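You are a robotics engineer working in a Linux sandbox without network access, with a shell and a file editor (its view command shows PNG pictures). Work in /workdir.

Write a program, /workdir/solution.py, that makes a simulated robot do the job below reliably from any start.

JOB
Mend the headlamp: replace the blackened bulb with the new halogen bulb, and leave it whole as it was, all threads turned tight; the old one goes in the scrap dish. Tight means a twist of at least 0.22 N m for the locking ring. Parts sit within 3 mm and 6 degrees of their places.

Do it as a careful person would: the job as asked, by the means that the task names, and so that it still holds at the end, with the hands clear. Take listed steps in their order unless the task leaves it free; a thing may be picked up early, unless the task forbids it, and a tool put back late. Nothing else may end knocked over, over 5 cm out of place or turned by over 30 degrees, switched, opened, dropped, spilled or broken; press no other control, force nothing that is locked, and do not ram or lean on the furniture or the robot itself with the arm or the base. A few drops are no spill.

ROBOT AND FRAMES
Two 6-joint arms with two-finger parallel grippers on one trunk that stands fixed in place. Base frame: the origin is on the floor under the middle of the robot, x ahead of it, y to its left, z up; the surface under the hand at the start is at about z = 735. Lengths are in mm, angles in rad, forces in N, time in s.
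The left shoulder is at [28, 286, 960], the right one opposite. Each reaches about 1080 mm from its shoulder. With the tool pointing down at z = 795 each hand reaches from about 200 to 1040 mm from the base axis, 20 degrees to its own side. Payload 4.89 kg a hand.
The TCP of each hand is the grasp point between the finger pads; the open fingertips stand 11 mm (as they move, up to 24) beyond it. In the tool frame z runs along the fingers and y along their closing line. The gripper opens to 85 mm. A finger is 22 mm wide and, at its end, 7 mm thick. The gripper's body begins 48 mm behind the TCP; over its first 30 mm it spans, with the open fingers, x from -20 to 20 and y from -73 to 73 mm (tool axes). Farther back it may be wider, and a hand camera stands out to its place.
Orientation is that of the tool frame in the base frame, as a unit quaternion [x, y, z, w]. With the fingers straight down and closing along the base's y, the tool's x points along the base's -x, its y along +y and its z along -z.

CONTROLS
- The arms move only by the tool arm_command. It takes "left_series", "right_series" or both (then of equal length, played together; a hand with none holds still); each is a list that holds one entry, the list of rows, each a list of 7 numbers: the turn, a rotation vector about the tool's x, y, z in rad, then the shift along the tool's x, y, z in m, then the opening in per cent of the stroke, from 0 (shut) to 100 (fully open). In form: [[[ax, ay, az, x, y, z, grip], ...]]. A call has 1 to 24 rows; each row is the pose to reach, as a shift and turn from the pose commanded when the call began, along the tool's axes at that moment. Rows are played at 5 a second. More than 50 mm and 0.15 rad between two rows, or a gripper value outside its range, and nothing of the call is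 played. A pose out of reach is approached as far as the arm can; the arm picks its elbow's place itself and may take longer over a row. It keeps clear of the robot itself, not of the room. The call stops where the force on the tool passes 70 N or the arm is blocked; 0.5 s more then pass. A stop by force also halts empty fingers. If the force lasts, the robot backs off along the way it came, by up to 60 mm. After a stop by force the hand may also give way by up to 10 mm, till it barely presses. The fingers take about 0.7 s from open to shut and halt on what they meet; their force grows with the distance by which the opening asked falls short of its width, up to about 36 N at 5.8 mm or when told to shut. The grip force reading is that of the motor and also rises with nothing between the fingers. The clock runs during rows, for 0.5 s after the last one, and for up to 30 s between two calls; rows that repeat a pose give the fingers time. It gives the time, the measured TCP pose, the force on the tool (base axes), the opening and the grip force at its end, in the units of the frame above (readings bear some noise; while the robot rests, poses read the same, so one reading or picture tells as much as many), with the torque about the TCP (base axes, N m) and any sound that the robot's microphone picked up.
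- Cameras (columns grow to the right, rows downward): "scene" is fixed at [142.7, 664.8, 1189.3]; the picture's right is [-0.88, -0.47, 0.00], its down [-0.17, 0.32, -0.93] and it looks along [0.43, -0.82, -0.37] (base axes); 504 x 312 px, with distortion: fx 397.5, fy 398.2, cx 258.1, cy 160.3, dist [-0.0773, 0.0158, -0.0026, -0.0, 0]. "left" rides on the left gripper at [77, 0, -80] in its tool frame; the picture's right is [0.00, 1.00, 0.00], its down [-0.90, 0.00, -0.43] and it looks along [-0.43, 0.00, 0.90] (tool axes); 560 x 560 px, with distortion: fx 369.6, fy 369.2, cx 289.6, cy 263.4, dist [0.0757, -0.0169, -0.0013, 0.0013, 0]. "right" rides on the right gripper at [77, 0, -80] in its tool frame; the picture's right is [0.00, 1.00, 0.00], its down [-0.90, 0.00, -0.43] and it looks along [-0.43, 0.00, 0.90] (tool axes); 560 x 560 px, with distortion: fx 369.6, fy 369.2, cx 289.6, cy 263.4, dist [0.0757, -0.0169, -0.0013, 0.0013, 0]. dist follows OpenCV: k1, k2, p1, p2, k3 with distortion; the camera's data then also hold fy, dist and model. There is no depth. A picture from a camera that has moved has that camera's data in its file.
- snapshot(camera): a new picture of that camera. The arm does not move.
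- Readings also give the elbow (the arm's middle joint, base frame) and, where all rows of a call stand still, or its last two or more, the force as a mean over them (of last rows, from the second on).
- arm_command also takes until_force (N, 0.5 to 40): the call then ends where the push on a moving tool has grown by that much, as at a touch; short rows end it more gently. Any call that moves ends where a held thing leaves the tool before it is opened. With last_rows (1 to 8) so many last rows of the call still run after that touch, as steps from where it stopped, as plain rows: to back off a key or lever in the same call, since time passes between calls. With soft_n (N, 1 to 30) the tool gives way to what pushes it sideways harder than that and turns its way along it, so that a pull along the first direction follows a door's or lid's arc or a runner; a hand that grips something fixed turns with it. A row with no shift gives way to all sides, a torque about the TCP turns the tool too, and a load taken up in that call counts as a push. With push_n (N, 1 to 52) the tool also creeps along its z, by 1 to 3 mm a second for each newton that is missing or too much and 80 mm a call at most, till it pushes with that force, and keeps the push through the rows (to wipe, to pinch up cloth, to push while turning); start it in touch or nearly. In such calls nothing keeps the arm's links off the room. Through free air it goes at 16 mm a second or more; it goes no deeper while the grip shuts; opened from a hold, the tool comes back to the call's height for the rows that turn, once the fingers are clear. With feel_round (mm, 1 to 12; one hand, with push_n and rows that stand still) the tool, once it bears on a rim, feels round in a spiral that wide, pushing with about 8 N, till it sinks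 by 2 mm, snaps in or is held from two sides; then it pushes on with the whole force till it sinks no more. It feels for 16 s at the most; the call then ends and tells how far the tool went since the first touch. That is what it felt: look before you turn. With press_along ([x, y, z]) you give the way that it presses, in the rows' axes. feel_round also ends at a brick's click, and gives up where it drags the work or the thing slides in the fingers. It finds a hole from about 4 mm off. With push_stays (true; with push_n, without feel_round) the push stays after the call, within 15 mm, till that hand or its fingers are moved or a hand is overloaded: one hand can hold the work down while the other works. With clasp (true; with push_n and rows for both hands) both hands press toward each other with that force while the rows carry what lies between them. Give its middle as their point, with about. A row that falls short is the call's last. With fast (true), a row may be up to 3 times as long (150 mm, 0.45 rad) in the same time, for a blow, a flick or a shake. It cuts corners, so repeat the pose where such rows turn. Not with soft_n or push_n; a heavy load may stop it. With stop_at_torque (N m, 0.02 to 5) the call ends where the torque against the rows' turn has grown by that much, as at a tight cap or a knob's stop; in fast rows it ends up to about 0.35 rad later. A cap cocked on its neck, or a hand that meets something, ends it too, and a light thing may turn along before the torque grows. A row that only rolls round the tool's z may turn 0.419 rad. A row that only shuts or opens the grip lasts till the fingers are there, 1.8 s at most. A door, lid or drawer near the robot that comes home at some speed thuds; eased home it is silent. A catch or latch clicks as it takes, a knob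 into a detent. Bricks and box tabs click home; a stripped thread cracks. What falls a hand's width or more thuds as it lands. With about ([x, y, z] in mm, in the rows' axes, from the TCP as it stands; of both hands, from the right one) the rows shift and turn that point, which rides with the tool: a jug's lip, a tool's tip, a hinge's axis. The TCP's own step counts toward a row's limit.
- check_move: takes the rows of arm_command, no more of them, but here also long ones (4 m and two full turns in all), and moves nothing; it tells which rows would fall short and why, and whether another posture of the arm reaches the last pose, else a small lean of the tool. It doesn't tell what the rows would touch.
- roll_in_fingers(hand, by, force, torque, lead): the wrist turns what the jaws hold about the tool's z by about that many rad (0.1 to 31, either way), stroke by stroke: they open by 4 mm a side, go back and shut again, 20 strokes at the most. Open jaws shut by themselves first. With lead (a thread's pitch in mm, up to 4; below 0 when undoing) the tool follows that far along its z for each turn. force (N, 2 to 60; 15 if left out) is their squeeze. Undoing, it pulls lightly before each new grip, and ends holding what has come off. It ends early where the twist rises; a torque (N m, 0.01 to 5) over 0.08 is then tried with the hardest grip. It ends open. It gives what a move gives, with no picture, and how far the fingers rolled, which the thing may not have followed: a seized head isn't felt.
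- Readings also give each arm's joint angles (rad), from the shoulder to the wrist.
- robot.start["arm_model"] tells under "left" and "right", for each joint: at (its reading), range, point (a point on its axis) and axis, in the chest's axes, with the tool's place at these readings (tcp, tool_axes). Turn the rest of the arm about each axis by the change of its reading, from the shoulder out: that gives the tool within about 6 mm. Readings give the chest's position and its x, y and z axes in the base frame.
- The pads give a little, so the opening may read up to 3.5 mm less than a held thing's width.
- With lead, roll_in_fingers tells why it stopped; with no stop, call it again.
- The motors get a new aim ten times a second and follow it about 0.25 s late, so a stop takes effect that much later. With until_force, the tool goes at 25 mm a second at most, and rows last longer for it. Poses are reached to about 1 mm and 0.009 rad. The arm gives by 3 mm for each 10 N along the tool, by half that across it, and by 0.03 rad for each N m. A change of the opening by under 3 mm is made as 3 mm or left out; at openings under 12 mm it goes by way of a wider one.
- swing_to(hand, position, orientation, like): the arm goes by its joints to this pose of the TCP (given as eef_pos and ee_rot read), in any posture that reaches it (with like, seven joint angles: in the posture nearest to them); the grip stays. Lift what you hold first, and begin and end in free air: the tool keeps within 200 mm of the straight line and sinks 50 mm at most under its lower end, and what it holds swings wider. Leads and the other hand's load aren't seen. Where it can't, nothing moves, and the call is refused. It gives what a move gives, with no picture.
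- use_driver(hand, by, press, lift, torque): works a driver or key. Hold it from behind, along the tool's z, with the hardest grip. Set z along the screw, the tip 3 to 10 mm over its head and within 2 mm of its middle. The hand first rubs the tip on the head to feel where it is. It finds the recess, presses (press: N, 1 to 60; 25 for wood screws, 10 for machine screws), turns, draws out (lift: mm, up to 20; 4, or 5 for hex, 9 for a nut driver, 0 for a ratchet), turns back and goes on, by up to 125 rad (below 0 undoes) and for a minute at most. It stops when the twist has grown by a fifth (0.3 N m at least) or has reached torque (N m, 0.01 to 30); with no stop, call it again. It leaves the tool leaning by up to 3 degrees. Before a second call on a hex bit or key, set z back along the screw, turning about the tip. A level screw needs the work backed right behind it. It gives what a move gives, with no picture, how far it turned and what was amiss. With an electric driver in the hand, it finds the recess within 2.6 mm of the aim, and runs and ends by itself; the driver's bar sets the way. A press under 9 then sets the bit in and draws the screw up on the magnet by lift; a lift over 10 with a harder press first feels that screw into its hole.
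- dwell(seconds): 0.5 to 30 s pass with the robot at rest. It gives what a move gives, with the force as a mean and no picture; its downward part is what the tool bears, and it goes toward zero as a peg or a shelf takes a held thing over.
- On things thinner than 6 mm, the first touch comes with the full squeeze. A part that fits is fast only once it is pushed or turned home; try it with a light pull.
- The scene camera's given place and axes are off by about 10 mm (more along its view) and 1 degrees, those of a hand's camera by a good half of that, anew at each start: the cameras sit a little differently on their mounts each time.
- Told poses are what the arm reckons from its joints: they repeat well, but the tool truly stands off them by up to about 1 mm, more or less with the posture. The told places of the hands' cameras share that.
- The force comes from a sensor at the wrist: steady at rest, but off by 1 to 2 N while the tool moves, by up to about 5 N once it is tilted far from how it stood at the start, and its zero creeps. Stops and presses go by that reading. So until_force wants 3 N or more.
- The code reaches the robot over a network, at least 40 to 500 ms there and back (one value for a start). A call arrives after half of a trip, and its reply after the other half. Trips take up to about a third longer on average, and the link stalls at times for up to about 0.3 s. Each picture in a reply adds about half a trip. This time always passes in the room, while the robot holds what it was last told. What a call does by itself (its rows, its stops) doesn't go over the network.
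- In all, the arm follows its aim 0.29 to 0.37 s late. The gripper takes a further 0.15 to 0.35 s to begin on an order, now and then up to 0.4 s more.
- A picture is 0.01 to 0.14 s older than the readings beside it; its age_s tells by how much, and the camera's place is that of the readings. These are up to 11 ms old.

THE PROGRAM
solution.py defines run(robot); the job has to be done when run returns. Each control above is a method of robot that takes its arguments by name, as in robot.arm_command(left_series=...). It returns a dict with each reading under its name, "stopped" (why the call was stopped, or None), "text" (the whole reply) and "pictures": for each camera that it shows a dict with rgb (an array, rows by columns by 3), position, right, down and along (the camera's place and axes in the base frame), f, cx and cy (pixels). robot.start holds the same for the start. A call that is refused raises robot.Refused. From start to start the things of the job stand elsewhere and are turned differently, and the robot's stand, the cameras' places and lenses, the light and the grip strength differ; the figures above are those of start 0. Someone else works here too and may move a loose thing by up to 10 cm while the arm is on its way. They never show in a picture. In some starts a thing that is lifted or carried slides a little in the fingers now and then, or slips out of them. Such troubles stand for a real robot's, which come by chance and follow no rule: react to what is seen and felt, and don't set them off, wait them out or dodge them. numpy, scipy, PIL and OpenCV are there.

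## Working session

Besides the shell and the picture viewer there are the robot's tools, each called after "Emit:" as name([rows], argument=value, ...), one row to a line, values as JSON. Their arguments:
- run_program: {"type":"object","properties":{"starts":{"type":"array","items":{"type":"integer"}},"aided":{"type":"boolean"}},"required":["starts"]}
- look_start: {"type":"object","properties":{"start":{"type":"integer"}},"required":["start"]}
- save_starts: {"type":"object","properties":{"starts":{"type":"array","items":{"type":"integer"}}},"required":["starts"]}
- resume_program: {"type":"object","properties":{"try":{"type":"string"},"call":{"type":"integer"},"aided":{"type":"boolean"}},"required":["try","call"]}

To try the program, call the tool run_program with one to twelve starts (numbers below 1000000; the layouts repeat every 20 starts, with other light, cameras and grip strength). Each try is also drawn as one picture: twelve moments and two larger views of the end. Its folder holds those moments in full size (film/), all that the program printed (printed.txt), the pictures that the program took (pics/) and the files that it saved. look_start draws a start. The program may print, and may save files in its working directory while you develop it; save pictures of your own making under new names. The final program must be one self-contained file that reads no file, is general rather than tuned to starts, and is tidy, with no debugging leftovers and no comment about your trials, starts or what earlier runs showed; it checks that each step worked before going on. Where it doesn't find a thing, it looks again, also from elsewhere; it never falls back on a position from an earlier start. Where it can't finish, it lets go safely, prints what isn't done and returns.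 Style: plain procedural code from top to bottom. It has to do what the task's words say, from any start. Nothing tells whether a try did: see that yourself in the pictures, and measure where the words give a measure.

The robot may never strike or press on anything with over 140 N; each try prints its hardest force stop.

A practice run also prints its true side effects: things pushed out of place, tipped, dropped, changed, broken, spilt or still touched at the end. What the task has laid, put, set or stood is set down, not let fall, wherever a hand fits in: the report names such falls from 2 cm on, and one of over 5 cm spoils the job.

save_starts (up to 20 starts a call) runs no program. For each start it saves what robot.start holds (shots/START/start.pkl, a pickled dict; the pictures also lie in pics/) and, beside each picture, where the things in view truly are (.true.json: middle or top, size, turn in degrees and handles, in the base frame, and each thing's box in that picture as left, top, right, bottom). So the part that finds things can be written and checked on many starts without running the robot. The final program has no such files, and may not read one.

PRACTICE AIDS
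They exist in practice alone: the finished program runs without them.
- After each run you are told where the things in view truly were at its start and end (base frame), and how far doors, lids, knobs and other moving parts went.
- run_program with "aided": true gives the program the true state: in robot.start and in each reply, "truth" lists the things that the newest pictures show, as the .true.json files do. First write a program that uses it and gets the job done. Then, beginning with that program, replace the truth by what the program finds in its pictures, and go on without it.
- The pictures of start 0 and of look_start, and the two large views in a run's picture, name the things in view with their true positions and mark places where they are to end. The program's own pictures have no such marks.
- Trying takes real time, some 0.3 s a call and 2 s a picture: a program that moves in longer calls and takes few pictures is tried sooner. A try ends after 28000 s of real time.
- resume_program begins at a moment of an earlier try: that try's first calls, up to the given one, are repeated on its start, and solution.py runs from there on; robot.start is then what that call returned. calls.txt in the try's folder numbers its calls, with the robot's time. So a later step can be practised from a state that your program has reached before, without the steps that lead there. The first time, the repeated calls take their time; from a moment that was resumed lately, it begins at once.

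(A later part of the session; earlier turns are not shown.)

View /workdir/tmp/ends.png

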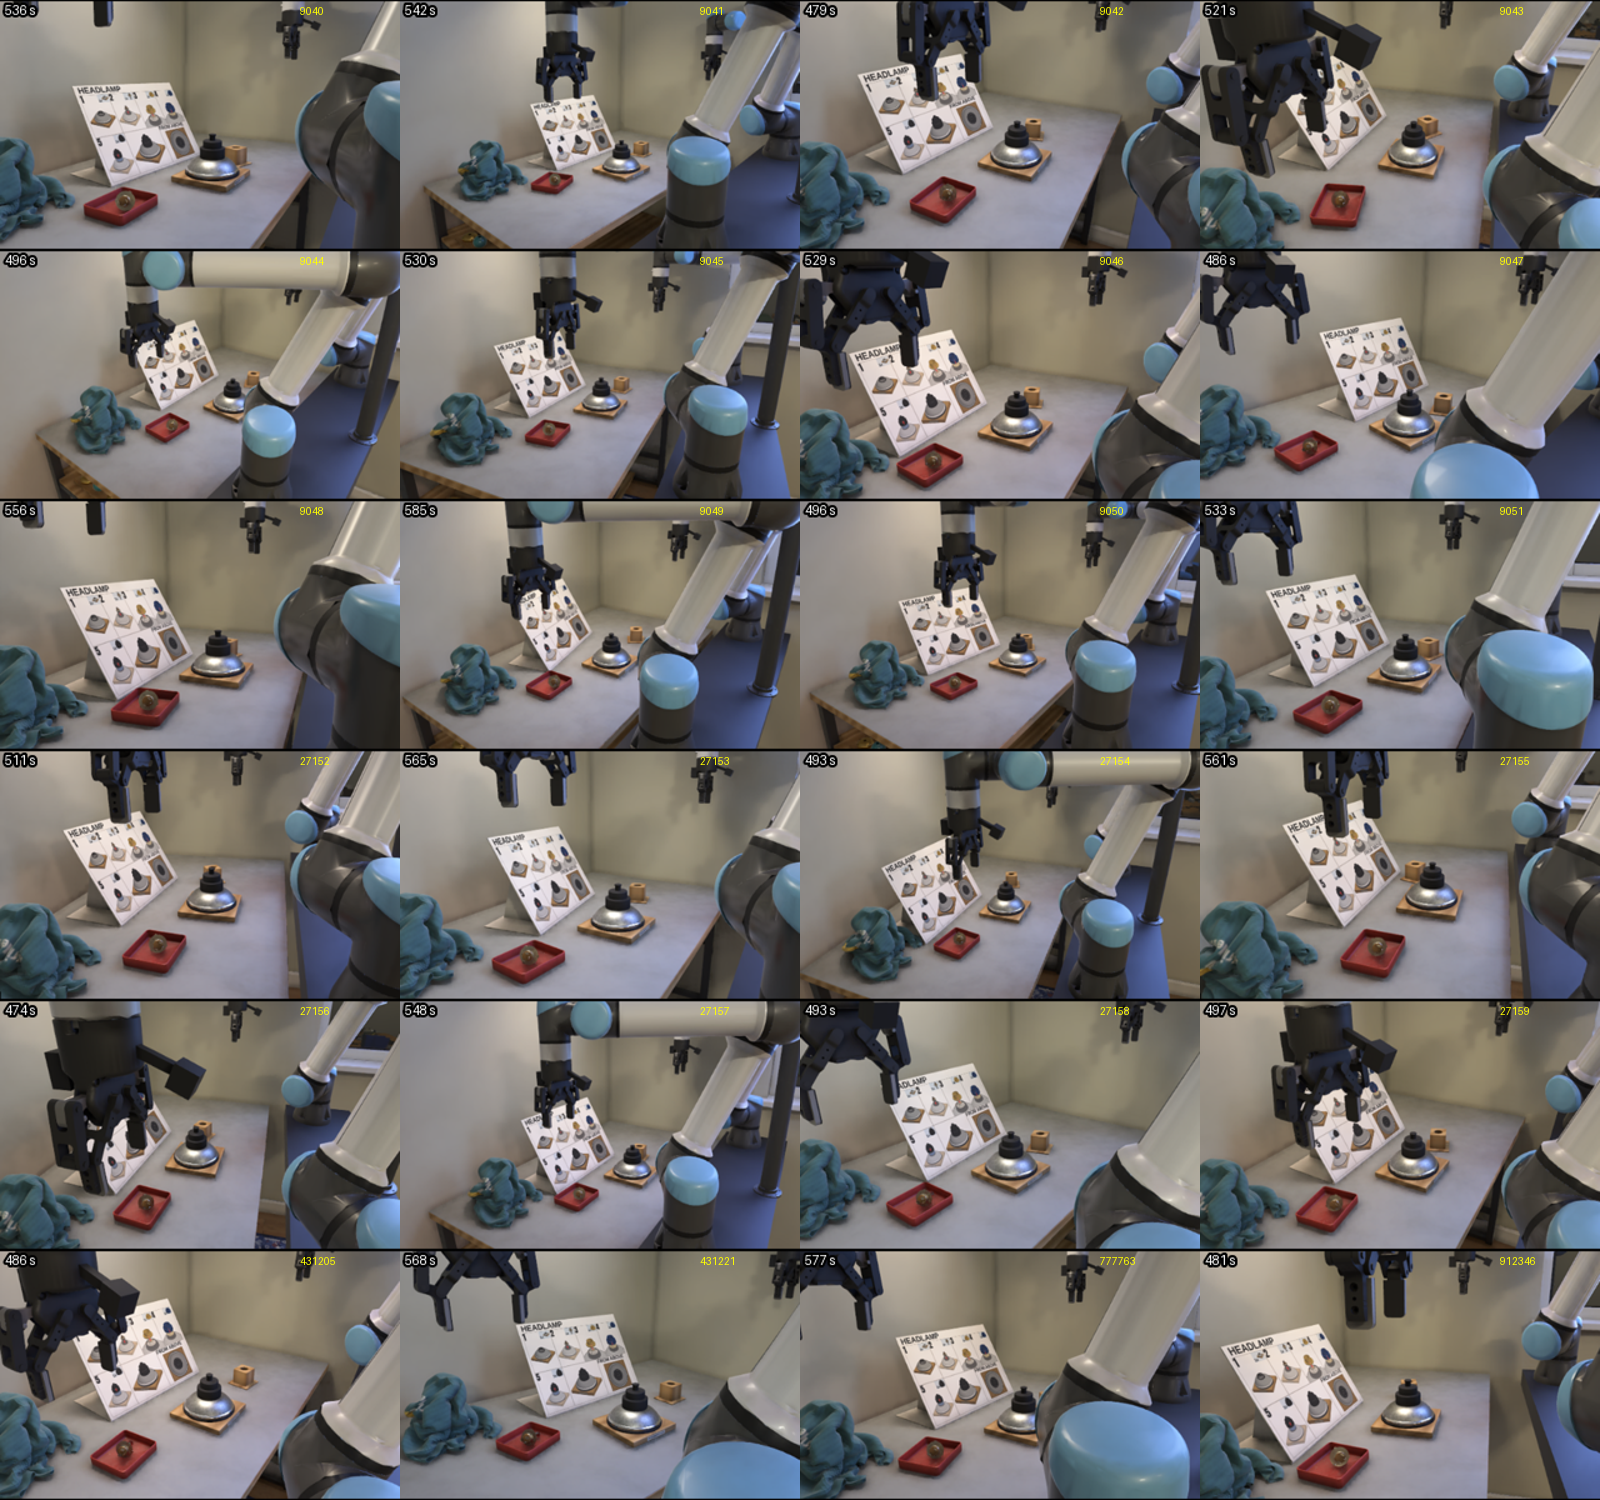

